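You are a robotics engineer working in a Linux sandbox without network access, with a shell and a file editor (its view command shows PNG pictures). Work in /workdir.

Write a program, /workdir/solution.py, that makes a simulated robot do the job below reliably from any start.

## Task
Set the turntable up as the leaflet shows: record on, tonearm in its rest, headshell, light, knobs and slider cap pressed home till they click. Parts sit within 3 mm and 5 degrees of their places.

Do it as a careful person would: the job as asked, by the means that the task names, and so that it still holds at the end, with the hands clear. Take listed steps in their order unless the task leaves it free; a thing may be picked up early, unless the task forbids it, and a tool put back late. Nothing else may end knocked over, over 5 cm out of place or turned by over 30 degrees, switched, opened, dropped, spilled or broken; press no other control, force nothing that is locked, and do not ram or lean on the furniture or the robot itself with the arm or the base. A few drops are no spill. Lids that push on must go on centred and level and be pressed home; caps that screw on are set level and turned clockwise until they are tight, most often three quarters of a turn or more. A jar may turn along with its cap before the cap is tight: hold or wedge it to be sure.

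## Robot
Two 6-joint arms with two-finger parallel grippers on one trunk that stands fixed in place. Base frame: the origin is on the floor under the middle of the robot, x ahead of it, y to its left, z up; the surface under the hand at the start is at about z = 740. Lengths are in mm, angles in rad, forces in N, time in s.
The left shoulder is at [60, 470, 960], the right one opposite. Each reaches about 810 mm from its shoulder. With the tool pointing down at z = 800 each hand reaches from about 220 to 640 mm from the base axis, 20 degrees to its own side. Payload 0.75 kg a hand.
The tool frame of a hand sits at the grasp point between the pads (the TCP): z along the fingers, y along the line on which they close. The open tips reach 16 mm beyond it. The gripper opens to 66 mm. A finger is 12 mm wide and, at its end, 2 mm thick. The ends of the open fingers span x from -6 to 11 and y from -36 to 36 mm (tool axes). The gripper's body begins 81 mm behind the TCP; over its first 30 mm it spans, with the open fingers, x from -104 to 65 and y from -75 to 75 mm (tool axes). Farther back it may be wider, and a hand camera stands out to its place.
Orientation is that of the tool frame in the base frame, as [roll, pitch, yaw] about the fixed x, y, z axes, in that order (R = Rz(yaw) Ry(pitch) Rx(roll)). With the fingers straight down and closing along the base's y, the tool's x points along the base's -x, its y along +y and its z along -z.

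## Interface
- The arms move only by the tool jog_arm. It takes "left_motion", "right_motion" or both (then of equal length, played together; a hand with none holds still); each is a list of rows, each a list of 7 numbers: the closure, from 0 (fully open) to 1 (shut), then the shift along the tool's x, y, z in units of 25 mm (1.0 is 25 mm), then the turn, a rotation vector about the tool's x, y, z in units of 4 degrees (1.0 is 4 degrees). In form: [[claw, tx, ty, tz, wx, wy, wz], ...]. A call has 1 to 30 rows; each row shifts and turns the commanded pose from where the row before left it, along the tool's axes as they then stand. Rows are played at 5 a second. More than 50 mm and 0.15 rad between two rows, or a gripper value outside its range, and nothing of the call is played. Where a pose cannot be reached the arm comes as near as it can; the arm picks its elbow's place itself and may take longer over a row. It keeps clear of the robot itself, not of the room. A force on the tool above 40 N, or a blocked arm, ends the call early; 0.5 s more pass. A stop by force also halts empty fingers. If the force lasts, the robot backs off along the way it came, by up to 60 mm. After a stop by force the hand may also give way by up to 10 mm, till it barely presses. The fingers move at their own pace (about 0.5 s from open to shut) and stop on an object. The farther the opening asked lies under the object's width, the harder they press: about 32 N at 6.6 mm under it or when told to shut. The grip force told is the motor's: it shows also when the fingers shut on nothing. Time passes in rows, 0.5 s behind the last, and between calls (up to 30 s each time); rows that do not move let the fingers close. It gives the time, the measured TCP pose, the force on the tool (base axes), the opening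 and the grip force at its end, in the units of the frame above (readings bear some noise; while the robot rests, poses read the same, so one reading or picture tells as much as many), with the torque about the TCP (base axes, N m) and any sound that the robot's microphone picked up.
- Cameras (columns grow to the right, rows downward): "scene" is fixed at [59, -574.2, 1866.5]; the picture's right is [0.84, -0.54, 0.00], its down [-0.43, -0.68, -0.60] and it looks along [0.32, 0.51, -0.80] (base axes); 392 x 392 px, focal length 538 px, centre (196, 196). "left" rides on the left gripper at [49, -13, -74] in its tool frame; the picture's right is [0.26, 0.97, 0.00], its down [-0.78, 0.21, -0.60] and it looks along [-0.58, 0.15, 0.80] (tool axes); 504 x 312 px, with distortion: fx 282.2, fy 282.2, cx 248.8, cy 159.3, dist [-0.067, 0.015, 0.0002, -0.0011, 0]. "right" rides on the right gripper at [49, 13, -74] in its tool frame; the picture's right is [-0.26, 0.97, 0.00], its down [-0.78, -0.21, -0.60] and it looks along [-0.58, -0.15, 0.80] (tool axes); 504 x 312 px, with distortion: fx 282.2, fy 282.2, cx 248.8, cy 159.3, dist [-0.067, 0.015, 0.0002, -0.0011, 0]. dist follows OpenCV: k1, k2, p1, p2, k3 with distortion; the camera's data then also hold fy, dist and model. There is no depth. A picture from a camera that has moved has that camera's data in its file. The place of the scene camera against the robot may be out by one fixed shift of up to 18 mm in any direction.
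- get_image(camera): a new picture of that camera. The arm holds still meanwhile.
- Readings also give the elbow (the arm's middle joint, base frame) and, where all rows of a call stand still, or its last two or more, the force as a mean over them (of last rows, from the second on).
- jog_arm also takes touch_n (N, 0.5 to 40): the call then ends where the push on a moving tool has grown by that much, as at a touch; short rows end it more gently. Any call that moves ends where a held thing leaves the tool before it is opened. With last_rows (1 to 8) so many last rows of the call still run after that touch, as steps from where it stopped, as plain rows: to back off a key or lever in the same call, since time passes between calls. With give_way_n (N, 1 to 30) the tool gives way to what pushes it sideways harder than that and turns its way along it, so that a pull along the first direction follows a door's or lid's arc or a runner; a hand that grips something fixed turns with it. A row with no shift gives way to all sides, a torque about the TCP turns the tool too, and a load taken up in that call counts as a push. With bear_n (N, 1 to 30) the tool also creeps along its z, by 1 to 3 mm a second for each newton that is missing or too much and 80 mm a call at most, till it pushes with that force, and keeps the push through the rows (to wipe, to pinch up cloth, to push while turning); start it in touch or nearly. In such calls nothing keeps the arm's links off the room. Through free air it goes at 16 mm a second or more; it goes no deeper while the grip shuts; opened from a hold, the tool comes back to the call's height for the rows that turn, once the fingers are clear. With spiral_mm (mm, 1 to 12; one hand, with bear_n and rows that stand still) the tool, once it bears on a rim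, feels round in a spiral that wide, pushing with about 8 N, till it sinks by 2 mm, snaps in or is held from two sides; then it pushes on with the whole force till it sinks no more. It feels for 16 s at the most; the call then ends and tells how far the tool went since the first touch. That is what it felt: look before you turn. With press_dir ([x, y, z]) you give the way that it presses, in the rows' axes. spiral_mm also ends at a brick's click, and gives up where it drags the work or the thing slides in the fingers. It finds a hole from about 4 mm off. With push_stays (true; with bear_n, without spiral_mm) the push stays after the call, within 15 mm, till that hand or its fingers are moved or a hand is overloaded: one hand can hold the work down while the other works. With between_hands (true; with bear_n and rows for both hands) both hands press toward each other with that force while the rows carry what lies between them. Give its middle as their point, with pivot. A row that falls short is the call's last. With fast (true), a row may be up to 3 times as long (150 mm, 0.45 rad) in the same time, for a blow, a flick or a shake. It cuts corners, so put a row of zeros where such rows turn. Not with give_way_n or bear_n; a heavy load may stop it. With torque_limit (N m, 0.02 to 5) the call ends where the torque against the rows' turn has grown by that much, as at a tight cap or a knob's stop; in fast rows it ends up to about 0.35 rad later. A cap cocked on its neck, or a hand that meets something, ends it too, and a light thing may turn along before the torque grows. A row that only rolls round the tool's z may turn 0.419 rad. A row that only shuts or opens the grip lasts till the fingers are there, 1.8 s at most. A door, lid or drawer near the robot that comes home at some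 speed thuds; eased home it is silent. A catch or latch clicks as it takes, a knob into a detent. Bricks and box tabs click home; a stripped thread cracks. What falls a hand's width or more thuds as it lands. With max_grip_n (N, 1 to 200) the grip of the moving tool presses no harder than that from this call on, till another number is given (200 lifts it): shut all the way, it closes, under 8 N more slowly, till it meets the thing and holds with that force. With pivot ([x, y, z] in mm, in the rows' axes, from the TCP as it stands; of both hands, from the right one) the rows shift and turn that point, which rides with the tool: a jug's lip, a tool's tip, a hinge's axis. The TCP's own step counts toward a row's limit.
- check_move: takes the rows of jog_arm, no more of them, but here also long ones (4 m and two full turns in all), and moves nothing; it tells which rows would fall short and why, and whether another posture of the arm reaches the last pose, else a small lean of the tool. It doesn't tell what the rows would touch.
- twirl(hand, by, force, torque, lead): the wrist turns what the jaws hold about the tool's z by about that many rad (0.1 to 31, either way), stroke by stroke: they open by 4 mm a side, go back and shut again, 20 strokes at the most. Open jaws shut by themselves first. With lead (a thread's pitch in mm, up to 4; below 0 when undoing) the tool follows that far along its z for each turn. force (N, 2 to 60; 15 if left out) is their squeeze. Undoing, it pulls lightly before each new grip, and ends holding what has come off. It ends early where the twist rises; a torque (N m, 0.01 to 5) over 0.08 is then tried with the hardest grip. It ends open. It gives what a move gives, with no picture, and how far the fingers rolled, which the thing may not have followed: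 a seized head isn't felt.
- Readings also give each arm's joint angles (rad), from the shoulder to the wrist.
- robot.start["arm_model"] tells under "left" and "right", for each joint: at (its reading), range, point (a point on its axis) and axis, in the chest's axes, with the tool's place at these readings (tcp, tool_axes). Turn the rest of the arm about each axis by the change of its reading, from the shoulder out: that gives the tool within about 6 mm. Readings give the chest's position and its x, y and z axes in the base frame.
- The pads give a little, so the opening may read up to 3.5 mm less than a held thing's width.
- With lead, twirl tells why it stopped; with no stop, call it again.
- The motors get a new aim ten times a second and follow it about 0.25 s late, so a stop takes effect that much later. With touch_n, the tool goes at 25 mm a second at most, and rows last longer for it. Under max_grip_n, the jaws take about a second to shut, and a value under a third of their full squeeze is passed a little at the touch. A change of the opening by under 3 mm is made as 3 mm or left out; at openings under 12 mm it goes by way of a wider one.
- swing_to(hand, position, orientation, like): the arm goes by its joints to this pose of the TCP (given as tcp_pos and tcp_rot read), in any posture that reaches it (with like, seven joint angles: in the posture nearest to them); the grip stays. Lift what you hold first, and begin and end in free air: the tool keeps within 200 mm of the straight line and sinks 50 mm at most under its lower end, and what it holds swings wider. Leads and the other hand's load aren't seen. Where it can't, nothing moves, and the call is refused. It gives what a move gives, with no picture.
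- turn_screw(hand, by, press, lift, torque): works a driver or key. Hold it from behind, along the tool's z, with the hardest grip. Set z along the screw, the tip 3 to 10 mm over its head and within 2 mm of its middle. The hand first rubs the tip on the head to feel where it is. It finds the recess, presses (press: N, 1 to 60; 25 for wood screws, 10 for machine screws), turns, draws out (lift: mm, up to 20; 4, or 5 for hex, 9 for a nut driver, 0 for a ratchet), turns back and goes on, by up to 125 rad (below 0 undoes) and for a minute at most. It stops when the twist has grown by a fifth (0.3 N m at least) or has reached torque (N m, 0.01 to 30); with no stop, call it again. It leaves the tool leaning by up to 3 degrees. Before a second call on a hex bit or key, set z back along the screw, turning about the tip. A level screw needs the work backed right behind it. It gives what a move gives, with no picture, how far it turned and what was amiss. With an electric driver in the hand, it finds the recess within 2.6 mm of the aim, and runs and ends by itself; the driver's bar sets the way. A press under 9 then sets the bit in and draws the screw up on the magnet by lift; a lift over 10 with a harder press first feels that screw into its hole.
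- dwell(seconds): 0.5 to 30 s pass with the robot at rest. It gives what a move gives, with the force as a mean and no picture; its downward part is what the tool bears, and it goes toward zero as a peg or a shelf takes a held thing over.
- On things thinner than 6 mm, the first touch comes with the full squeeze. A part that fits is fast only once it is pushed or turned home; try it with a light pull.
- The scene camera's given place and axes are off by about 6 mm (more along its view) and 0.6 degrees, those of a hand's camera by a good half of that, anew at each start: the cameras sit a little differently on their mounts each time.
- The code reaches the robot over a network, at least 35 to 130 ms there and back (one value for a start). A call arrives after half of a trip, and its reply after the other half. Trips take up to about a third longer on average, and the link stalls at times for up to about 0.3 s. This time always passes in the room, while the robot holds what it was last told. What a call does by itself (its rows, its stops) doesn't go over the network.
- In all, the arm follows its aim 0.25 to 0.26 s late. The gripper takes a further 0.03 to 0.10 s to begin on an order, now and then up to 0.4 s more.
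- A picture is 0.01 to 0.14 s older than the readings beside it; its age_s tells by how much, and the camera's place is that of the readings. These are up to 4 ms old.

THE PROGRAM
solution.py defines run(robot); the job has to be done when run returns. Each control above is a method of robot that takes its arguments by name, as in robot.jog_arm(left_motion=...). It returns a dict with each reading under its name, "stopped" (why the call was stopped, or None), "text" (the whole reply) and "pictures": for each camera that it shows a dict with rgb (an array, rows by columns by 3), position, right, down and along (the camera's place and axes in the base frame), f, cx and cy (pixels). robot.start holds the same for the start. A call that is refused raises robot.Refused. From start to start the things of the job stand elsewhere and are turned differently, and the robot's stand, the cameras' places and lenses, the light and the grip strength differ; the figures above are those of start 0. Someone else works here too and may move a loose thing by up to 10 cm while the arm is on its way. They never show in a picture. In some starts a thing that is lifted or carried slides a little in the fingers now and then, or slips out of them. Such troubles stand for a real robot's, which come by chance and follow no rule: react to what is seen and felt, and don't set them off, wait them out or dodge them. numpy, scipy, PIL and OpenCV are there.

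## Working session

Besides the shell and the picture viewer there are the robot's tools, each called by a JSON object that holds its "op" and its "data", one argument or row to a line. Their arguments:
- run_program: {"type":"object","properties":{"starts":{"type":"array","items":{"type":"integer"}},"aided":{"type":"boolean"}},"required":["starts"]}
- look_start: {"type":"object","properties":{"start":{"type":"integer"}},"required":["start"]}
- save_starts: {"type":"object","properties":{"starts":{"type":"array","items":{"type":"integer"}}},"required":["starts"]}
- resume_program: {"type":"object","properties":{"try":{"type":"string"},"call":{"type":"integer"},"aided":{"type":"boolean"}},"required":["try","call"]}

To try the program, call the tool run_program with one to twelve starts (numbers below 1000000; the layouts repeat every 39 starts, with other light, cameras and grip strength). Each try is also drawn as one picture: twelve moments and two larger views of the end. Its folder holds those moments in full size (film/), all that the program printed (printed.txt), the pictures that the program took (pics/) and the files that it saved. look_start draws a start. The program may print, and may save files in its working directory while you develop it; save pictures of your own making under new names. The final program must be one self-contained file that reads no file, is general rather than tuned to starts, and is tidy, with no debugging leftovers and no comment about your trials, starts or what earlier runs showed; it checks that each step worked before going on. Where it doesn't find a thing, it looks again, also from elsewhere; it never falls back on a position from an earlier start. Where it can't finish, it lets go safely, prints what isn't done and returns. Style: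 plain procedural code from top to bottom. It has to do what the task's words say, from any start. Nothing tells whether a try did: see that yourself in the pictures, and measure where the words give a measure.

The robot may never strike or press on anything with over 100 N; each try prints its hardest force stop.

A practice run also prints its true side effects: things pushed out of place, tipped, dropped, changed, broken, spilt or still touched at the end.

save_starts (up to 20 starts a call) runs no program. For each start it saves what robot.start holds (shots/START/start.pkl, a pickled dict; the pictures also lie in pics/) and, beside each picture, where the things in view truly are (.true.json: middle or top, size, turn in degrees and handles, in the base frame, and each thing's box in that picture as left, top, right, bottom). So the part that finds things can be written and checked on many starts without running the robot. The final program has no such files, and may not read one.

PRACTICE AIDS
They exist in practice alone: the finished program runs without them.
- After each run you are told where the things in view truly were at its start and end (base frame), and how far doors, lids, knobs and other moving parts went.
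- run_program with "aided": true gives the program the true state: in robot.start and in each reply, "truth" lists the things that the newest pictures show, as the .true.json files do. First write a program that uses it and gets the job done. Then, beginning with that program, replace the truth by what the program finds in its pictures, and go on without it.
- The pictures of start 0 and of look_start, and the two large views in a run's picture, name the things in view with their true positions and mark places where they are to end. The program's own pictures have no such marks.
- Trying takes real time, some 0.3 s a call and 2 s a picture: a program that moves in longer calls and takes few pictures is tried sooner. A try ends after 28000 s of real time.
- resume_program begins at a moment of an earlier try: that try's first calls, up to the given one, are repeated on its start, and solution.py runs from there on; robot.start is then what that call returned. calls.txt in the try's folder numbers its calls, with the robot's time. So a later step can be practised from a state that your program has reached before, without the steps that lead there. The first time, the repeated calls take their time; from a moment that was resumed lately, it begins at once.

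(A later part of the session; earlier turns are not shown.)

```bash
cd /workdir && cat src/55_travel.py src/60_sight.py src/70_plan.py
```

```text
# ---------------------------------------------------------------- keeping clear of things

def clearance(centres, radii, skip=(), table=True):
    """For each set of spheres, the least gap to the table, the robot's trunk and the things on the table."""
    x, y, z = np.moveaxis(centres, -1, 0)
    trunk = np.minimum(np.hypot(np.maximum(x - TRUNK_FRONT, 0), np.maximum(np.abs(y) - 350, 0)),
                       np.hypot(np.maximum(x - STAND_FRONT, 0), np.maximum(z - STAND_TOP, 0)))
    gaps = np.minimum(z - TABLE * table - radii, 5 * (trunk - radii))
    radii = np.broadcast_to(radii, gaps.shape)
    for name, T in PLACES.items():
        if name not in skip:
            form, local = SHAPES[name], apply(inv(T), centres)
            near = norm(local - form["middle"]) - radii < form["radius"] + 30
            local, sizes, least = local[near], radii[near], gaps[near]
            for s in form["solids"] if len(local) else ():
                close = norm(local - s["middle"]) - sizes < s["radius"] + 30
                least[close] = np.minimum(least[close], distance_to(s, local[close]) - sizes[close])
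            gaps[near] = least
    return np.minimum(gaps.min(-1), 30)


def hand_clearance(hand, poses, width, skip=()):
    spheres = hand_spheres(hand, width)
    return clearance(spheres[:, :3] @ np.swapaxes(poses[:, :3, :3], 1, 2) + poses[:, None, :3, 3], spheres[:, 3], skip)


def forearm_centres(frames):
    return frames[:, 2, None, :3, 3] + frames[:, 2, None, :3, 2] * np.arange(0, 300, 50)[:, None]


def arm_spheres(hand, q):
    """The centres and radii of spheres round the forearm, the hand and what it holds."""
    arm, frames = ARMS[hand], link_frames(hand, q)
    spheres = hand_spheres(hand, arm.width)
    if arm.held:
        points = SHAPES[arm.held]["points"]
        points = points[np.unique(np.round(points / 12), axis=0, return_index=True)[1]]
        spheres = np.vstack([spheres, np.c_[apply(arm.hold, points), np.zeros(len(points))]])
    centres = spheres[:, :3] @ np.swapaxes(frames[:, 6, :3, :3], 1, 2) + frames[:, 6, None, :3, 3]
    return np.concatenate([centres, forearm_centres(frames)], 1), np.r_[spheres[:, 3], np.full(6, FOREARM_RADIUS)]


def arm_clearance(hand, q):
    """The least gap round an arm for each set of joint readings, the other arm included."""
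    centres, radii = arm_spheres(hand, q)
    others, sizes = arm_spheres(OTHER[hand], ARMS[OTHER[hand]].q[None])
    others, sizes = others[0, sizes > 15], sizes[sizes > 15]
    apart = (norm(centres[:, ::3, None] - others) - radii[::3, None] - sizes).min((1, 2)) - 15
    return np.minimum(clearance(centres, radii), apart)


def swing_is_clear(hand, a, b, ends):
    """Whether a swing keeps its distance. Near the given ends (place, gap) of the way it may pass closer."""
    path = np.linspace(a, b, int(np.abs(b - a).max() / 0.04) + 3)
    at = tool_pose(hand, path)[:, :3, 3]
    wanted = np.min([np.full(len(at), 22.0)] + [gap - 2 + 0.25 * norm(at - place) for place, gap in ends], 0)
    return all((arm_clearance(hand, path[k::4]) > wanted[k::4]).all() for k in (2, 0, 1, 3) if k < len(path))


def find_way(hand, goal):
    """Joint readings to swing through on the way to the goal, or None."""
    start = ARMS[hand].q
    pair = np.array([start, goal])
    ends = list(zip(tool_pose(hand, pair)[:, :3, 3], arm_clearance(hand, pair)))
    lifts = [size * np.array(way) for size in (0.12, 0.25, 0.45, 0.7)
             for way in ((0, -1, 0.5, 0, 0, 0), (0, -1, 0, 0, 0, 0), (0, -1, 1, 0, 0, 0))]
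    middle = (start + goal) / 2
    ways = [[]] + [[q + lift] for lift in lifts for q in (middle, goal, start)]
    ways += [[start + lift, goal + lift] for lift in lifts]
    rng = np.random.default_rng(0)
    ways += [[start + lifts[rng.integers(12)], middle + lifts[6] + rng.normal(0, 0.4, 6), goal + lifts[rng.integers(12)]]
             for _ in range(60)]
    for way in ways:
        stops = [start, *way, goal]
        if all(joint_room(hand, q) > -0.12 and joint_room(hand, q + [0, 0, 0, 0, 0.3 * np.sign(q[4]), 0]) > 0 for q in way) \
                and all(swing_is_clear(hand, a, b, ends) for a, b in zip(stops, stops[1:])):
            return stops[1:]
    return None


def parking_joints(hand):
    """A posture high up and to the side, with the hand turned about as it is now."""
    q = ARMS[hand].q
    return np.array([-0.1, -0.55, 1.75, 0, 1.45, np.clip(q[5], -2.6, 2.6)])


def travel(hand, goal):
    """Takes an arm to the joint readings, round the things on the table. The other arm makes room if it has to."""
    way = find_way(hand, goal)
    other = OTHER[hand]
    if way is None and norm(ARMS[other].q - parking_joints(other)) > 0.2:
        for q in find_way(other, parking_joints(other)) or []:
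            swing(other, q)
        way = find_way(hand, goal)
    if way is None:
        raise Setback("no clear way for the arm")
    for q in way:
        swing(hand, q)


def park(hand):
    if norm(ARMS[hand].q - parking_joints(hand)) > 0.2:
        travel(hand, parking_joints(hand))


def tool_turn(azimuth, tilt, spin):
    """A tool that leans from straight down toward the azimuth. With no spin its camera is on the near side."""
    return rz(azimuth) @ ry(180 - tilt) @ rz(spin)


def go_to_view(hand, target, distance, turns, costs):
    """Takes the camera to the cheapest free view of the target, with one of the given turns of the tool."""
    eye = camera_pose(hand)
    spot = apply(eye, distance * unit([0, -0.24, 1]))
    poses = np.array([pose(R, target - R @ spot) for R in turns])
    q = np.vstack([rough_joints(hand, poses, side) for side in (1, -1)])
    costs = np.tile(costs, 2) + 0.15 * np.abs(q - ARMS[hand].q).sum(1) + 0.3 * np.abs(q[:, 3])
    for k in [k for k in np.argsort(costs) if joint_room(hand, q[k]) > 0.08][:60]:
        if arm_clearance(hand, q[k][None])[0] > 20:
            try:
                travel(hand, q[k])
            except Setback:
                continue
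            play(hand, [], rest=3)
            return True
    return False


# ---------------------------------------------------------------- measuring things that are about where expected

def blockers_in(view, but):
    """The fingers and all things other than the named one, as they stand in a camera's frame."""
    eye = inv(view["T"])
    found = [(finger_shape(view["width"]), inv(camera_pose(view["hand"])), 0.8)]
    found += [(SHAPES[name], eye @ T, 0.3) for name, T in PLACES.items() if name != but and name != "base"]
    if "base" in PLACES and but != "base":
        found.append((SHAPES["base"], eye @ PLACES["base"], -0.5))
    for hand, arm in ARMS.items():
        if arm.held not in (None, but):
            found.append((SHAPES[arm.held], eye @ tool_pose(hand) @ arm.hold, 1.5))
        if hand != view["hand"]:
            found.append((finger_shape(arm.width), eye @ tool_pose(hand), 2))
    return found


def add_sighting(view, found, stand):
    JOB.sightings.append(dict(hand=view["hand"], q=view["q"], stand=stand, T=found["T"], information=found["information"]))
    calibrate()
    view["T"] = tool_pose(view["hand"], view["q"]) @ camera_pose(view["hand"])


def sight_fingers(view):
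    """Measures how the camera sits against the fingers."""
    eye = ARMS[view["hand"]].camera
    found = fit(view, finger_shape(view["width"]), inv(eye), carry_matrix(eye) * ERROR_SPREADS[7], tries=4000)
    if found["support"] > 0.7:
        add_sighting(view, found, None)
    return found["support"] > 0.7


def note_base():
    """Brings the base and the parts that sit on it up to date."""
    PLACES["base"] = JOB.stands[-1]
    for name, T in JOB.seated.items():
        PLACES[name] = PLACES["base"] @ T


def sight_base(view, learn=True):
    """The base's pose as this picture shows it, or None. The arm's calibration learns from it."""
    stand = len(JOB.stands) - 1
    expected, A, noise = sighting_slopes(view["hand"], view["q"], stand)
    spread = np.linalg.cholesky(2 * A @ JOB.doubt @ A.T + 16 * noise)
    blockers = blockers_in(view, "base")
    found = fit(view, SHAPES["base"], expected, spread, blockers, tries=6000, keep=3)
    trace("base", view, found)
    if found["support"] < 0.7 or found["count"] < 60:
        return None
    if learn and found["count"] > 100:
        add_sighting(view, refine(view, SHAPES["base"], found["T"], found["T"], 3 * spread, blockers, (1, 0.7)), stand)
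        note_base()
    return view["T"] @ found["T"]


def measure(view, name, T, axes, sizes, tries=2500):
    """Fits a thing whose pose T is known to within the sizes: three shifts and three turns in the frame axes."""
    spread = carry_matrix(inv(T) @ axes) * sizes
    found = fit(view, SHAPES[name], inv(view["T"]) @ T, spread, blockers_in(view, name), tries)
    trace(name, view, found)
    return SimpleNamespace(T=view["T"] @ found["T"], support=found["support"], count=found["count"],
                           evidence=found["evidence"], good=found["support"] > 0.6 and found["count"] > 25)


def sight_lying(view, name, doubt=3.0):
    """Measures a thing that lies near its noted place, and notes the new one."""
    T = PLACES[name]
    tilt = 0.03 if name in DISCS else 0.008
    found = measure(view, name, T, shift(apply(T, SHAPES[name]["middle"])), [doubt, doubt, 1, tilt, tilt, doubt / 50])
    if found.good:
        PLACES[name] = found.T
    return found.good


def sight_held(view, hand):
    """Measures how a part sits in a hand."""
    arm, tool = ARMS[hand], tool_pose(hand)
    for sizes in ([2, 0.6, 2, 0.025, 0.06, 0.025], [6, 1, 6, 0.12, 0.3, 0.15]):
        found = measure(view, arm.held, tool @ arm.hold, tool @ shift(TIP - [0, 0, 5]), sizes)
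        if found.good:
            trace("hold", change=step_of(inv(tool) @ found.T @ inv(arm.hold)))
            arm.hold = inv(tool) @ found.T
            return True
    return False


# ---------------------------------------------------------------- choosing hands and holds
# A stop is a pose of a part, with all the stances in which a hand can hold it there.
# A leg takes the part from one stop to another in one hand and with one hold.

def seat_poses(name):
    """Poses in which a part may be brought to its seat. A disc comes in a little aslant and is let go above it."""
    part, seat = PARTS[name], PLACES["base"] @ PARTS[name].seat
    if name in DISCS:
        return np.array([seat @ pose(rz(turn)) @ shift(0, 0, 10) @ pose(ry(-slant)) @ flip
                         for turn in range(0, 360, 5) for slant in (3, 6) for flip in part.turns[[0, 36]]])
    if name == "platter":
        return np.array([seat @ pose(rz(turn)) @ T for turn in range(0, 120, 10) for T in part.turns])
    return seat @ part.turns


def askew_tools(name, tools):
    """Tool poses that meet a part a little askew, so that it turns as the fingers shut, and what they cost."""
    tips, found = tools @ shift(TIP - [0, 0, 5]), [(tools, 0.0)]
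    for angle in (-13, -7, 7, 13):
        found.append((tips @ pose(rx(angle)) @ shift([0, 0, 5] - TIP), 2 + abs(angle) / 3))
    for angle in (-36, -24, -12, 12, 24, 36) if name in ("light", "cap") else ():
        turned_tips = tips.copy()
        turned_tips[..., :3, :3] = rz(angle) @ tips[..., :3, :3]
        found.append((turned_tips @ shift([0, 0, 5] - TIP), 2 + abs(angle) / 6))
    return found


def make_stop(name, holds, poses, leave, seat=False, askew=False):
    """The reachable stances for a part in any of the poses, from which it can be taken away by the shift leave."""
    exact, found = poses[None] @ holds[:, None], []
    for tools, price in askew_tools(name, exact) if askew else [(exact, 0.0)]:
        wrist = tools[..., 2, 3] - 97 * tools[..., 2, 2] - 60 * np.abs(tools[..., 2, 1])
        hold, turn = np.nonzero((tools[..., 2, 2] < 0.1) & (wrist > TABLE + 10) & (seat | (np.abs(tools[..., 2, 1]) < 0.3)))
        tools = tools[hold, turn]
        extra = price + (np.arccos(np.clip(-tools[:, 2, 2], -1, 1)) / 0.9) ** 2
        extra += (name not in DISCS) * (1 if seat else 30) * exact[hold, turn, 2, 1] ** 2
        extra += 12 * (seat and PARTS[name].host == "tonearm") * (tools[:, :3, 0] @ unit(leave) < 0.3)
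        for (h, hand), side in product(enumerate(ARMS), (1, -1)):
            q = np.array([rough_joints(hand, T, side) for T in (tools, tools @ shift(0, 0, -STANDOFF), shift(leave) @ tools)])
            room = joint_room(hand, q).min(0) - (np.ptp(q, axis=0).max(1) > 0.8)
            bend = (q[..., 2] * JOINT_SIGNS[hand][2]).min(0)
            cost = extra + 2 * np.exp(-np.maximum(room, 0) / 0.12) + 3 * np.exp((0.35 - bend) / 0.3) + 0.25 * np.abs(q[0, :, 3])
            k = np.flatnonzero(room > 0.02)
            found.append((h * len(holds) + hold[k], cost[k], tools[k], poses[turn[k]], q[1, k], q[2, k], np.full(len(k), price > 0)))
    stop = dict(zip(("way", "cost", "tool", "pose", "back", "away", "askew"), map(np.concatenate, zip(*found))))
    return SimpleNamespace(**stop, opening=np.zeros(len(stop["way"])), leave=leave, seat=seat)


def check_stance(name, stop, k, hand, width):
    """Settles how far the fingers open in a stance, and adds to its cost for passing close to other things."""
    T, options = stop.tool[k], []
    path = np.array([T @ shift(0, 0, -back) for back in (0, 10, 24, STANDOFF)] + [moved(T, stop.leave)])
    forearm = clearance(forearm_centres(link_frames(hand, stop.back[k][None])), FOREARM_RADIUS)[0]
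    skew = np.abs(np.sin(np.arccos(np.abs(T[:3, 1] @ stop.pose[k][:3, :3]).max().clip(0, 1)))) * stop.askew[k]
    for play_room, price in ((16, 0), (8, 0.5 if stop.seat else 1.5)):
        opening = min(FULL_OPENING, width + play_room + 30 * skew)
        gap = min(hand_clearance(hand, path, opening, [name]).min(), forearm)
        options.append((price + 3 * np.exp(-gap / 2) if gap > 0.3 else np.inf, opening))
        if options[0][0] < 1.2:
            break
    price, stop.opening[k] = min(options)
    stop.cost[k] += price


def free_spots(name):
    """A few spots spread over the table at which a part can be set down."""
    grid = np.array([(x, y, TABLE + 12) for x in range(250, 520, 15) for y in range(-345, 346, 15)], float)
    gaps = clearance(grid[:, None], np.array([SHAPES[name]["radius"] + 5]), [name], table=False)
    spots = []
    for aim in ((300, 0), (330, 130), (330, -130), (360, 260), (360, -260), (450, 240), (450, -240)):
        k = np.argmin(norm(grid[:, :2] - aim) - 5 * gaps + 1000 * (gaps < 5))
        if gaps[k] >= 5 and all(norm(grid[k, :2] - other[:2]) > 50 for other in spots):
            spots.append(grid[k] - [0, 0, 12])
    return spots


def staging_poses(name):
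    part = PARTS[name]
    for spot, rest in product(free_spots(name), part.rests):
        centred = moved(rest, -(rest[:3, :3] @ SHAPES[name]["middle"]) * [1, 1, 0])
        for turn in range(0, 360, 360 if len(part.turns) > 6 and abs(rest[2, 2]) > 0.9 else 30):
            yield pose(rz(turn), spot) @ centred


def best_route(name, stops, widths, prices, held=None):
    """The cheapest chain of legs from the first stop to the second, by way of the others."""
    def cheapest(stop):
        costs = np.full(2 * len(widths), np.inf)
        np.minimum.at(costs, stop.way, stop.cost)
        return costs + np.tile(prices, 2) / 2

    costs = np.array([cheapest(stop) for stop in stops])
    if held:
        costs[0] = np.where(np.arange(costs.shape[1]) == held, 0, np.inf)
    while True:
        to_go, routes = np.full(len(stops), np.inf), [[] for _ in stops]
        to_go[1] = 0
        for _ in range(3):
            onward = (costs + to_go[:, None])[1:]
            ends, total = onward.argmin(0) + 1, costs + onward.min(0) + LEG_COST
            routes = [[(a, ends[w], w)] + routes[ends[w]] if total[a, w] < to_go[a] else routes[a]
                      for a, w in enumerate(total.argmin(1))]
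            to_go = np.minimum(to_go, total.min(1))
        legs, settled = [], True
        for a, b, way in routes[0]:
            hand, hold = list(ARMS)[way // len(widths)], way % len(widths)
            ends = []
            for i in (a, b)[bool(held) and a == 0:]:
                stop = stops[i]
                k = np.argmin(np.where(stop.way == way, stop.cost, np.inf))
                if not stop.opening[k]:
                    check_stance(name, stop, k, hand, widths[hold])
                    costs[i], settled = cheapest(stop), False
                ends.append(SimpleNamespace(**{key: getattr(stop, key)[k] for key in STANCE_KEYS}, leave=stop.leave, seat=stop.seat))
            legs.append(SimpleNamespace(hand=hand, hold=hold, start=ends[0], end=ends[-1]))
        if settled:
            return to_go[0], legs


def plan_legs(name, hand=None, by_way_of_table=False):
    """How to bring a part to its seat, from where it lies or from the hand that has it: the cost and the legs."""
    part, lift = PARTS[name], UP * (42 if name in DISCS else 22)
    holds, widths, prices, held = part.holds, part.widths, part.costs, None
    if hand:
        holds, widths, prices = np.r_[holds, [inv(ARMS[hand].hold)]], np.r_[widths, ARMS[hand].width + 2], np.r_[prices, 0]
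        held = (list(ARMS).index(hand) + 1) * len(holds) - 1
    seat = make_stop(name, holds, seat_poses(name), PLACES["base"][:3, :3] @ part.way * -(part.engaged + part.hover), seat=True)
    if by_way_of_table:
        seat.cost[seat.way == held] = np.inf
    start = np.zeros((0, 4, 4)) if hand else PLACES[name] @ part.turns
    stops = [make_stop(name, holds, start, lift), seat]
    cost, legs = best_route(name, stops, widths, prices, held)
    if cost > 2 * LEG_COST + 3:
        stops[0] = make_stop(name, holds, start, lift, askew=True)
        stops += [make_stop(name, holds, T @ part.turns, lift) for T in staging_poses(name)]
        for stop in stops[2:] if hand else ():
            stop.cost[(stop.way % len(holds) == len(holds) - 1) & (stop.way != held)] = np.inf
        cost, legs = best_route(name, stops, widths, prices, held)
    trace("plan", name=name, cost=cost, legs=legs)
    return cost, legs
```

```bash
cd /workdir && cat src/80_handle.py && cat dbg.py aided.py e4.py mk.sh lg.sh
```

```text
# ---------------------------------------------------------------- picking up and putting down

def go_to(hand, T, like):
    travel(hand, exact_joints(hand, T, like))
    play(hand, [], rest=3)


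def pick_up(name, leg):
    hand, arm, stance = leg.hand, ARMS[leg.hand], leg.start
    set_opening(hand, stance.opening)
    go_to(hand, stance.tool @ shift(0, 0, -STANDOFF), stance.back)
    before = PLACES[name] = stance.pose
    if not sight_lying(take_picture(hand), name):
        raise Setback(f"the {name} isn't where it was")
    T = PLACES[name] @ inv(before) @ stance.tool
    glide(hand, T @ shift(0, 0, -16), pace=8)
    trace("glide", miss=gap_between(tool_pose(hand), T @ shift(0, 0, -16), TIP))
    settle(hand, T @ shift(0, 0, -16), TIP, 1.2, T[:3, 2])
    glide(hand, T, pace=5)
    trace("glide", miss=gap_between(tool_pose(hand), T, TIP))
    settle(hand, T, TIP, 1.0)
    trace("settled", miss=gap_between(tool_pose(hand), T, TIP))
    set_opening(hand, 0)
    trace("shut", width=arm.width, wanted=PARTS[name].widths[leg.hold], miss=gap_between(tool_pose(hand), T, TIP))
    arm.held, arm.hold = name, inv(tool_pose(hand)) @ PLACES.pop(name)
    glide(hand, moved(tool_pose(hand), stance.leave), pace=6)
    trace("lifted", width=arm.width, miss=gap_between(tool_pose(hand), moved(T, stance.leave), TIP))
    sight_held(take_picture(hand), hand)


def let_go(hand, opening):
    """Opens the fingers and draws them back."""
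    arm = ARMS[hand]
    PLACES[arm.held], arm.held = tool_pose(hand) @ arm.hold, None
    glide(hand, tool_pose(hand), free=False)
    set_opening(hand, opening)
    glide(hand, tool_pose(hand) @ shift(0, 0, -STANDOFF), pace=6)


def set_down(name, leg):
    hand, stance = leg.hand, leg.end
    go_to(hand, moved(stance.tool, stance.leave), stance.away)
    sight_held(take_picture(hand), hand)
    T = stance.pose @ inv(ARMS[hand].hold)
    glide(hand, moved(T, 4 * UP), pace=6)
    glide(hand, moved(T, -1.5 * UP), pace=3, free=False)
    trace("down", miss=gap_between(tool_pose(hand), T, TIP))
    let_go(hand, stance.opening)
    sight_lying(take_picture(hand), name)


def press(hand, way, force, rows=8, **options):
    return play(hand, [], rest=rows, bear_n=force, press_dir=(way @ tool_pose(hand, ARMS[hand].aim, true=False)[:3, :3]).tolist(), **options)


def seat_frame(view, name):
    """The base as the picture shows it, shifted by as much as the part that takes the named one sits off its place."""
    base, host = sight_base(view), PARTS[name].host
    base = PLACES["base"] if base is None else base
    if host not in JOB.seated:
        return base
    nominal, T = PARTS[host].seat, base @ JOB.seated[host]
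    tilt = 0.004 if PARTS[host].round else 0.025
    found = measure(view, host, T, T @ shift(0, 0, 8), [0.3, 0.3, 0.4, tilt, tilt, 0.012], tries=600)
    actual = inv(base) @ found.T if found.good else JOB.seated[host]
    trace("host", change=step_of(inv(nominal) @ actual))
    return base @ (shift(actual[:3, 3] - nominal[:3, 3]) if PARTS[host].round else actual @ inv(nominal))


def come_close(hand, entry, way, nose, hover):
    """Comes up to the entry in steps that all go the same way, so that no joint has to turn back at the end."""
    for left in (0.5 * hover, 0):
        glide(hand, moved(entry, -way * left), pace=4)
    miss = settle(hand, entry, nose, 0.6, way, tries=10)
    trace("close", miss=gap_between(tool_pose(hand), entry, nose))


def wiggle(hand, T, nose, way, radius):
    """Bears lightly on a rim at T while the nose twists and rubs across the hole, each time in a new direction."""
    q, steps = exact_joints(hand, T, ARMS[hand].q), np.arange(29)
    J = jacobian(hand, q, nose)
    lean = COMPLIANCE * (way @ J[:3])
    spots = radius * np.sin(steps * np.pi / 4)[:, None] * np.c_[np.cos(0.14 * steps), np.sin(0.14 * steps)]
    moves = np.c_[spots @ np.linalg.svd(way[None])[2][1:], np.outer(0.012 * radius * np.sin(steps * np.pi / 7), way)]
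    path = q + moves @ np.linalg.pinv(J).T
    aims = aim_for(hand, path[1:], np.tanh(np.diff(path, axis=0) / 0.0007))
    play(hand, aims + lean * 4 / (way @ J[:3] @ lean), rest=2)


def push_in(hand, T, nose, way, slack):
    """Slides a part onto its seat at T, a few mm at a time. It is there when no more than the slack is left."""
    def left():
        return gap_between(tool_pose(hand), T, nose)[:3] @ way

    radii = [1.6, 2.2, 2.2, 3, 3]
    while left() > slack:
        goal = max(left() - 6, 0)
        glide(hand, moved(T, -way * goal), pace=3, free=False)
        trace("in", goal=goal, left=left(), miss=gap_between(tool_pose(hand), moved(T, -way * goal), nose), force=ARMS[hand].force)
        if left() > max(goal + 2.5, slack):
            if not radii:
                return False
            wiggle(hand, moved(T, -way * left()), nose, way, radii.pop(0))
            trace("wiggle", left=left(), miss=gap_between(tool_pose(hand), moved(T, -way * goal), nose), force=ARMS[hand].force)
    return True


def look_at_result(name, hand):
    part = PARTS[name]
    view = take_picture(hand)
    base = sight_base(view)
    base = PLACES["base"] if base is None else base
    found = measure(view, name, PLACES[name], shift(PLACES[name][:3, 3]), [2, 2, 2, 0.04, 0.04, 0.04])
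    JOB.seated[name] = inv(base) @ found.T
    trace("result", off=(inv(base) @ found.T)[:3, 3] - part.seat[:3, 3], tilt=np.degrees(np.arccos(min(1, abs((base @ part.seat)[:3, 2] @ found.T[:3, 2])))))
    note_base()


def seat_part(name, leg):
    hand, arm, stance, part = leg.hand, ARMS[leg.hand], leg.end, PARTS[name]
    hover = moved(stance.tool, stance.leave)
    go_to(hand, hover @ shift(0, 0, -25), stance.away)
    sight_base(take_picture(hand))
    glide(hand, hover, pace=8)
    view = take_picture(hand)
    base = seat_frame(view, name)
    sight_held(view, hand)
    way = base[:3, :3] @ part.way
    T = base @ inv(leg.base) @ stance.pose @ inv(arm.hold)
    nose = apply(arm.hold, part.nose)

    def off():
        gap = gap_between(T, tool_pose(hand), nose)
        return np.r_[gap[:3] @ base[:3, :3], np.degrees(gap[3:] @ base[:3, :3])]

    come_close(hand, moved(T, -way * (part.engaged + 1.5)), way, nose, min(part.hover, 12) - 1.5)
    snaps = JOB.snaps
    if not push_in(hand, T, nose, way, 4.5 if part.clicks else 2.5):
        glide(hand, moved(T, -way * (part.engaged + part.hover)), pace=3, free=False)
        raise Setback("blocked")
    if name == "counterweight":
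        glide(hand, T, pace=3, free=False)
        trace("back", off=off(), force=arm.force)
    for force in (6, 9, 12, 15, 18, 21, 25, 30) if part.clicks else () if name == "counterweight" else (4,):
        if JOB.snaps > snaps or off()[:3] @ part.way > 6:
            break
        press(hand, way, force, rows=5)
        trace("pressed", n=force, off=off(), force=arm.force)
    let_go(hand, stance.opening)
    look_at_result(name, hand)


def watch(hand, target, distance):
    """Takes a camera to a view from well above."""
    azimuth = heading(target - SHOULDERS[hand])
    choices = list(product(range(-40, 41, 20), range(0, 61, 10), range(0, 360, 30)))
    turns = [tool_turn(azimuth + a, tilt, spin) for a, tilt, spin in choices]
    aim = camera_pose(hand)[:3, :3] @ unit([0, -0.24, 1])
    return go_to_view(hand, target, distance, turns, [np.arccos(-(R @ aim)[2]) * 4 for R in turns])


def lay_disc(name, leg):
    hand, arm, stance, part = leg.hand, ARMS[leg.hand], leg.end, PARTS[name]
    watcher = OTHER[hand]
    hover = moved(stance.tool, stance.leave)
    go_to(hand, moved(hover, 25 * UP), stance.away)
    glide(hand, hover, pace=8)
    watch(watcher, apply(PLACES["base"], (-30, 5, DECK + 40)), 270)

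    def look(sizes):
        view = take_picture(watcher)
        base = seat_frame(view, name)
        found = measure(view, name, tool_pose(hand) @ arm.hold, tool_pose(hand) @ shift(0, 0, 85), sizes)
        trace("disc", change=step_of(inv(tool_pose(hand)) @ found.T @ inv(arm.hold)), off=(inv(base @ part.seat) @ found.T)[:3, 3])
        return base, found.T

    base, disc = look([4, 2, 4, 0.04, 0.01, 0.04])
    arm.hold = inv(tool_pose(hand)) @ disc
    centre = apply(arm.hold, (0, 0, 1))
    goal = apply(base @ inv(leg.base) @ stance.pose, (0, 0, 1))
    T = moved(stance.tool, goal - apply(stance.tool, centre))
    come_close(hand, moved(T, UP * (part.engaged + 1.5)), -UP, centre, 10)
    base, disc = look([1, 1, 1, 0.01, 0.01, 0.01])
    centre = apply(inv(tool_pose(hand)) @ disc, (0, 0, 1))
    T = moved(stance.tool, apply(base @ inv(leg.base) @ stance.pose, (0, 0, 1)) - apply(stance.tool, centre))
    settle(hand, moved(T, UP * (part.engaged + 1.5)), centre, 0.6, UP, tries=10)
    if not push_in(hand, T, centre, -UP, 3.5):
        glide(hand, moved(T, UP * (part.engaged + part.hover)), pace=3, free=False)
        raise Setback("blocked")
    look([2, 5, 2, 0.08, 0.01, 0.03])
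    let_go(hand, 14)
    PLACES[name] = base @ part.seat
    look_at_result(name, watcher)


def fit_part(name):
    while True:
        _, legs = plan_legs(name)
        if not legs:
            raise Setback("no plan")
        park(OTHER[legs[0].hand])
        pick_up(name, legs[0])
        _, legs = plan_legs(name, legs[0].hand)
        if not legs:
            raise Setback("no plan in hand")
        if legs[0].end.seat:
            legs[0].base = PLACES["base"]
            return (lay_disc if name in DISCS else seat_part)(name, legs[0])
        set_down(name, legs[0])



# ================= development aids
import pickle, time
LOG=[];TRUTH={}
_print=print
def print(*a):
    with open('log.txt','a') as f: _print(*a,file=f)
np.set_printoptions(precision=2,suppress=True,linewidth=200)
def fmt(x):
    if isinstance(x,np.ndarray): return '['+' '.join('%.1f'%(v*(57.3 if len(x)==6 and i>2 and fmt.rad else 1)) for i,v in enumerate(x))+']'
    return '%.1f'%x if isinstance(x,float) else str(x)
def trace(tag,view=None,found=None,**k):
    head='%4d %4.0f '%(JOB.robot.n,JOB.reply['clock'])
    if tag=='plan':
        lean=lambda T:np.degrees(np.arccos(-T[2,2]))
        print(head+'PLAN %s %.1f'%(k['name'],k['cost']-LEG_COST*len(k['legs'])),'+'.join('%s%s%.0f/%.0f(%s)'%(l.hand[0].upper(),'*'*int(l.start.askew),lean(l.start.tool),lean(l.end.tool),'cam below' if l.end.tool[2,0]<0 else 'cam above') for l in k['legs']));return
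    o=[]
    for a,b in k.items(): fmt.rad=a in('miss','change');o.append(a+' '+fmt(b))
    if found is not None: o.insert(0,'v%d support %.2f count %d surprise %.1f'%(view['i'],found['support'],found['count'],found.get('surprise',0)));view.setdefault('fits',[]).append((tag,found))
    print(head+tag,*o)
def snap(label):
    n=JOB.robot.n;print('SNAP',n,label)
    pickle.dump((n,{h:dict(vars(a)) for h,a in ARMS.items()},{k:v for k,v in vars(JOB).items() if k not in('robot','reply')},PLACES,TRUTH),open('snap%d.pkl'%n,'wb'))
def restore(robot,path):
    n,A,J,P,T=pickle.load(open(path,'rb'));robot.n=n;JOB.robot=robot;vars(JOB).update(J);PLACES.update(P);TRUTH.update(T)
    for h,a in A.items(): ARMS[h]=SimpleNamespace(**{'aim_is_sure':True,**a})
    JOB.snaps=0
    SHAPES['base']=base_shape();SHAPES.update(bystander_shapes());describe_parts();take_readings(robot.start)
class Spy:
    def __init__(s,r): s.r=r;s.start=r.start;s.Refused=r.Refused;s.n=0;s.note(r.start)
    def note(s,r):
        for t in r.get('truth') or []: TRUTH[t['name']]=t
    def __getattr__(s,name):
        def f(**k):
            r=getattr(s.r,name)(**k);s.note(r);s.n+=1
            if name=='check_move': return r
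            extra=[l for l in r['text'].split('\n') if not l.startswith(('clock','left','right','chest','truth')) and name!='get_image']
            extra=[l for l in extra if 'since the first touch' not in l]
            if extra or r['stopped']: print('     call',s.n,name,*[e[:150] for e in extra or [r['stopped']]],r.get('heard',''))
            LOG.append(('call',dict(n=s.n,name=name,args=k,r={a:b for a,b in r.items() if a not in('pictures','text')})))
            return r
        return f
_mv=make_view
def make_view(hand,picture):
    v=_mv(hand,picture);v['n']=JOB.robot.n;v['i']=sum(t=='view' for t,_ in LOG);v['truth']=dict(TRUTH);v['places']=dict(PLACES);v['cam']=camera_pose(hand);LOG.append(('view',v));return v
def save():
    for t,v in LOG:
        if t=='view':
            for k in ('image','slopes','tints','classes'): v.pop(k,None)
    pickle.dump((LOG,{h:dict(vars(a)) for h,a in ARMS.items()},JOB.sightings,JOB.stands),open('log.pkl','wb'))
NAMES={'hub':'spindle hub','platter':'platter','slipmat':'slipmat','adapter':'single adapter','record':'vinyl record','tonearm':'tonearm','counterweight':'counterweight','headshell':'headshell','red knob':'red knob','yellow knob':'yellow knob','blue knob':'blue knob','cap':'slider cap','light':'target light','rack':'record rack','tray':'parts block','leaflet':'leaflet','base':'turntable base'}
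def true_pose(name,t):
    y=t['yaw'];c=np.array(t['centre']);R=rz(y)
    if name in('base','rack','tray','leaflet'): return pose(R,[c[0],c[1],TABLE])
    if name=='platter': R=rz(y+30)
    if t['tilt']>45:
        if name in('slipmat','record','counterweight'): R=rz(y)@rx(90)
        if name=='cap': R=rz(y+90)@rx(90)@rz(90)
        if name=='light': R=rz(y+90)@rx(90)
    m=SHAPES[name]['middle']*([0,1,1] if name=='headshell' else 1)
    T=pose(R,c-R@m)
    low=apply(T,SHAPES[name]['points'])[:,2].min()
    if abs(low-TABLE)<2: T[2,3]+=TABLE-low
    return T
def run(robot):
    robot=Spy(robot)
    try: job(robot)
    finally: save()
_swing=swing
def swing(hand,q,h=3):
    try: _swing(hand,q,h)
    except Setback as e:
        if 'refused' in str(e) and h==0:
            arm=ARMS[hand];P=tool_pose(hand,np.linspace(arm.aim,q,9),true=False)
            print('REFUSED',arm.q,q,ARMS[OTHER[hand]].q,P[:,:3,3].round().tolist())
            print(JOB.robot.check_move(**{hand+'_motion':[[0.0,*(step_of(inv(a)@b)/ROW_UNITS).tolist()] for a,b in zip(P,P[1:])]})['text'])
        raise
_play=play
def play(hand,aims,rest=3,**o):
    arm=ARMS[hand];a,q=arm.aim.copy(),arm.q.copy();r=_play(hand,aims,rest,**o)
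    LOG.append(('play',dict(n=JOB.robot.n,hand=hand,a0=a,q0=q,a1=arm.aim.copy(),q1=arm.q.copy(),rows=len(aims),o=o,bias=arm.bias.copy(),force=arm.force)));return r
def thing(n): return np.array(TRUTH[n]['centre'])
def tour():
    for hand in ('right','left'):
        park(OTHER[hand])
        for spot,d,da,tilt,spin in [((90,0),330,0,10,0),((60,0),300,50,15,0),((60,0),300,-50,15,0),((70,20),280,0,20,90),((70,-20),280,0,30,180),((40,0),260,45,30,180),((40,0),260,-45,30,-90)]:
            tg=apply(PLACES['base'],(*spot,DECK));a=heading(tg-SHOULDERS[hand])
            C=[(x,y,z) for x in(-30,-15,0,15,30) for y in(-10,0,10,20) for z in(-20,0,20)]
            if go_to_view(hand,tg,d,[tool_turn(a+da+x,tilt+y,spin+z) for x,y,z in C],[(abs(x)+2*abs(y)+abs(z))/15 for x,y,z in C]):
                sight_base(take_picture(hand))
        print(hand,1e3*ARMS[hand].errors[range(1,7),3+JOINT_AXES],ARMS[hand].errors[0,:3],ARMS[hand].errors[7,:3],[round(s['misfit']) for s in JOB.sightings])
def begin(robot):
    wake_up(robot);SHAPES['base']=base_shape();SHAPES.update(bystander_shapes());describe_parts()
    b=TRUTH['turntable base'];JOB.stands=[pose(rz(b['yaw']),[*b['centre'][:2],TABLE])];calibrate();JOB.doubt[-3:,-3:]=np.diag([4,4,1e-4]);PLACES['base']=JOB.stands[-1]
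    for h in ARMS:
        v=make_view(h,robot.start['pictures'][h]);print('fingers',sight_fingers(v));JOB.doubt[-3:,-3:]=np.diag([4,4,1e-4]) if h=='left' else JOB.doubt[-3:,-3:];sight_base(v)
    park('left');park('right');robot.get_image(camera='scene')
    from_truth();tour();from_truth()
def from_truth(names=NAMES):
    D=PLACES['base']@inv(true_pose('base',TRUTH['turntable base']));D=shift(PLACES['base'][:3,3]-true_pose('base',TRUTH['turntable base'])[:3,3])
    for k in names:
        if NAMES[k] in TRUTH and k!='base': PLACES[k]=D@true_pose(k,TRUTH[NAMES[k]])
import os
def job(robot):
    R=open('/workdir/resume.txt').read().split()
    if R: restore(robot,'/workdir/runs/%s/snap%s.pkl'%(R[0],R[1]));names=list(PARTS)[int(R[2]):int(R[3])]
    else: begin(robot);names=list(PARTS)
    for name in names:
        snap(name)
        for k in range(2):
            from_truth([name])
            try: fit_part(name);break
            except Setback as e:
                print('SETBACK',e)
                if any(a.held for a in ARMS.values()): return
                for h in ARMS: park(h)
                robot.get_image(camera='scene')
    snap('end')
#!/bin/bash
cat src/*.py dbg.py "$@" > solution.py && python -c "import solution;solution.run"
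#!/bin/bash
# lg.sh run [pattern]
d=$(ls -d runs/$(printf %03d ${1%%_*})_start*${2:-} | head -1); cat $d/log.txt | cut -c1-190
```

```bash
cd /workdir && cat e6.py sv.py d3.py d4.py p0.py; ls shots | head -50; ls runs | tail -5
```

```text
def job(robot):
    restore(robot,'/workdir/runs/016_start34/snap46.pkl')
    park('left');hand='right';arm=ARMS[hand];set_opening(hand,0)
    for R,spot in ((tool_turn(50,0,0),(30,-60)),(tool_turn(10,35,40),(-30,-20))):
        T=pose(R,apply(PLACES['base'],(*spot,DECK+40)));go_to(hand,T,rough_joints(hand,T,1))
        T=moved(T,-UP*(40-16*-R[2,2]+2));glide(hand,T,pace=3,free=False);a0=arm.aim.copy();q0=arm.q.copy();J=jacobian(hand,q0,TIP)
        C=np.array([21,4,4.4,96,27,96])/1e6
        for F in [(0,0,-5),(0,0,-10),(0,0,-15),(0,0,-20),(3,0,-20),(6,0,-20),(0,0,-20),(-3,0,-20),(-6,0,-20),(0,0,-20),(0,3,-20),(0,6,-20),(0,0,-20),(0,-3,-20),(0,-6,-20),(0,0,-20),(0,0,-10),(0,0,0)]:
            a=a0+C*(np.array(F)@J[:3]);play(hand,np.linspace(arm.aim,a,5)[1:],rest=4)
            print(F,arm.force,np.array(JOB.reply['right_torque']),gap_between(tool_pose(hand,q0),tool_pose(hand),TIP)*[1,1,1,57,57,57])
        glide(hand,moved(T,UP*60),free=False)
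# sv.py run view:name ... -> crops with fits drawn
from d4 import *
run=sys.argv[1];V,C=getrun(run)
if not PARTS: SHAPES['base']=base_shape();SHAPES.update(bystander_shapes());describe_parts()
ims=[];lab=[]
for a in sys.argv[2:]:
    i,_,name=a.partition(':');v=V[int(i)]
    if not name:
        im=None
        for tag,f in v.get('fits',[]): im=draw(v,f,2,im=im)
        ims.append(cv2.resize(v['rgb'][:,:,::-1],None,fx=2,fy=2,interpolation=cv2.INTER_CUBIC) if im is None else im);lab.append(a);continue
    tag,f=[x for x in v['fits'] if x[0].startswith(name)][-1]
    X=apply(f['T'],SHAPES[tag]['middle']);half=max(25,1.4*SHAPES[tag]['radius']*v['f']/X[2])
    ims.append(crop_at(v,apply(v['T'],X),half,330,draw(v,f,4),4));lab.append(a)
big=ims[0].shape[1]>400
sheet(ims,'v/a.png',(2 if len(ims)>1 else 1) if big else min(4,len(ims)),0.65 if big and len(ims)>1 else 1,lab)
import pickle,json,glob,time,sys
exec(''.join(open(f).read() for f in sorted(glob.glob('src/*.py'))))
from show import rundir,sheet
np.set_printoptions(precision=2,suppress=True,linewidth=200)
exec('def draw'+open('d2.py').read().split('def draw')[1])
def trace(*a,**k): pass
def getrun(run=None):
    LOG,A,JOB.sightings,JOB.stands=pickle.load(open(rundir(run)+'/log.pkl','rb'))[:4]
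    for h,a in A.items(): ARMS[h]=SimpleNamespace(**a)
    V=[v for t,v in LOG if t=='view']
    for v in V: v['image']=v['rgb'].astype(np.float32)
    return V,[v for t,v in LOG if t=='call']
def crop_at(v,X,half,out=300,im=None,k=1):
    u=project(v,apply(inv(v['T']),X));im=v['rgb'][:,:,::-1].copy() if im is None else im
    M=np.array([[1,0,-((u[0]+.5)*k-half*k)],[0,1,-((u[1]+.5)*k-half*k)]])*out/(2*half*k)
    return cv2.warpAffine(im,M,(out,out),flags=cv2.INTER_CUBIC)
from d3 import *
exec(open('truthmap.py').read())
TRUTH={}
def load_snap(run,n):
    n,A,J,P,T=pickle.load(open(rundir(run)+'/snap%d.pkl'%n,'rb'));vars(JOB).update(J);PLACES.clear();PLACES.update(P);TRUTH.update(T)
    for h,a in A.items(): ARMS[h]=SimpleNamespace(**a)
    if not PARTS: SHAPES['base']=base_shape();SHAPES.update(bystander_shapes());describe_parts()
def why(hand,q):
    c,r=arm_spheres(hand,q[None]);o={'floor/trunk':clearance(c,r,list(PLACES))[0]}
    for k in PLACES: o[k]=clearance(c,r,[j for j in PLACES if j!=k],table=False)[0]
    o['all']=arm_clearance(hand,q[None])[0]
    return {k:round(float(v),1) for k,v in o.items() if v<25}
from d3 import *
exec(open('truthmap.py').read())
def load_start(n):
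    st=pickle.load(open(f'shots/{n}/start.pkl','rb'));T={}
    for f in glob.glob(f'shots/{n}/pics/*.true.json'):
        for t in json.load(open(f))['things']: T[t['name']]=t
    return st,T
def setup(n):
    st,T=load_start(n);wake_up(SimpleNamespace(start=st))
    if not PARTS: SHAPES['base']=base_shape();SHAPES.update(bystander_shapes());describe_parts()
    for k,v in NAMES.items():
        if v in T: PLACES[k]=true_pose(k,T[v])
    return st,T
if __name__=='__main__':
    import d3
    def tr(tag,name,cost,legs):
        lean=lambda T:np.degrees(np.arccos(-T[2,2]))
        print('%s %.0f'%(name[:4],cost-LEG_COST*len(legs)),'+'.join('%s%s%.0f/%.0f'%(l.hand[0].upper(),'*'*int(l.start.askew),lean(l.start.tool),lean(l.end.tool)) for l in legs),end=' | ')
    d3.trace=tr
    for n in map(int,sys.argv[1:]):
        setup(n);t0=time.time();print(n,PLACES['base'][:2,3],'%.0f'%heading(PLACES['base'][:3,0]),end=': ')
        for k in PARTS:
            if k in PLACES:
                try: plan_legs(k)
                except Setback as e: pass
            else: print(k,'unseen',end=' | ')
            PLACES[k]=PLACES['base']@PARTS[k].seat
        print('%.0fs'%(time.time()-t0),flush=True)
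0
1
10
11
12
13
14
15
16
17
18
19
2
20
21
22
23
24
25
26
27
28
29
3
30
31
32
33
34
35
36
37
38
39
4
5
6
7
8
9
027_start34
028_start34
029_start34
030_start34
031_start34
```

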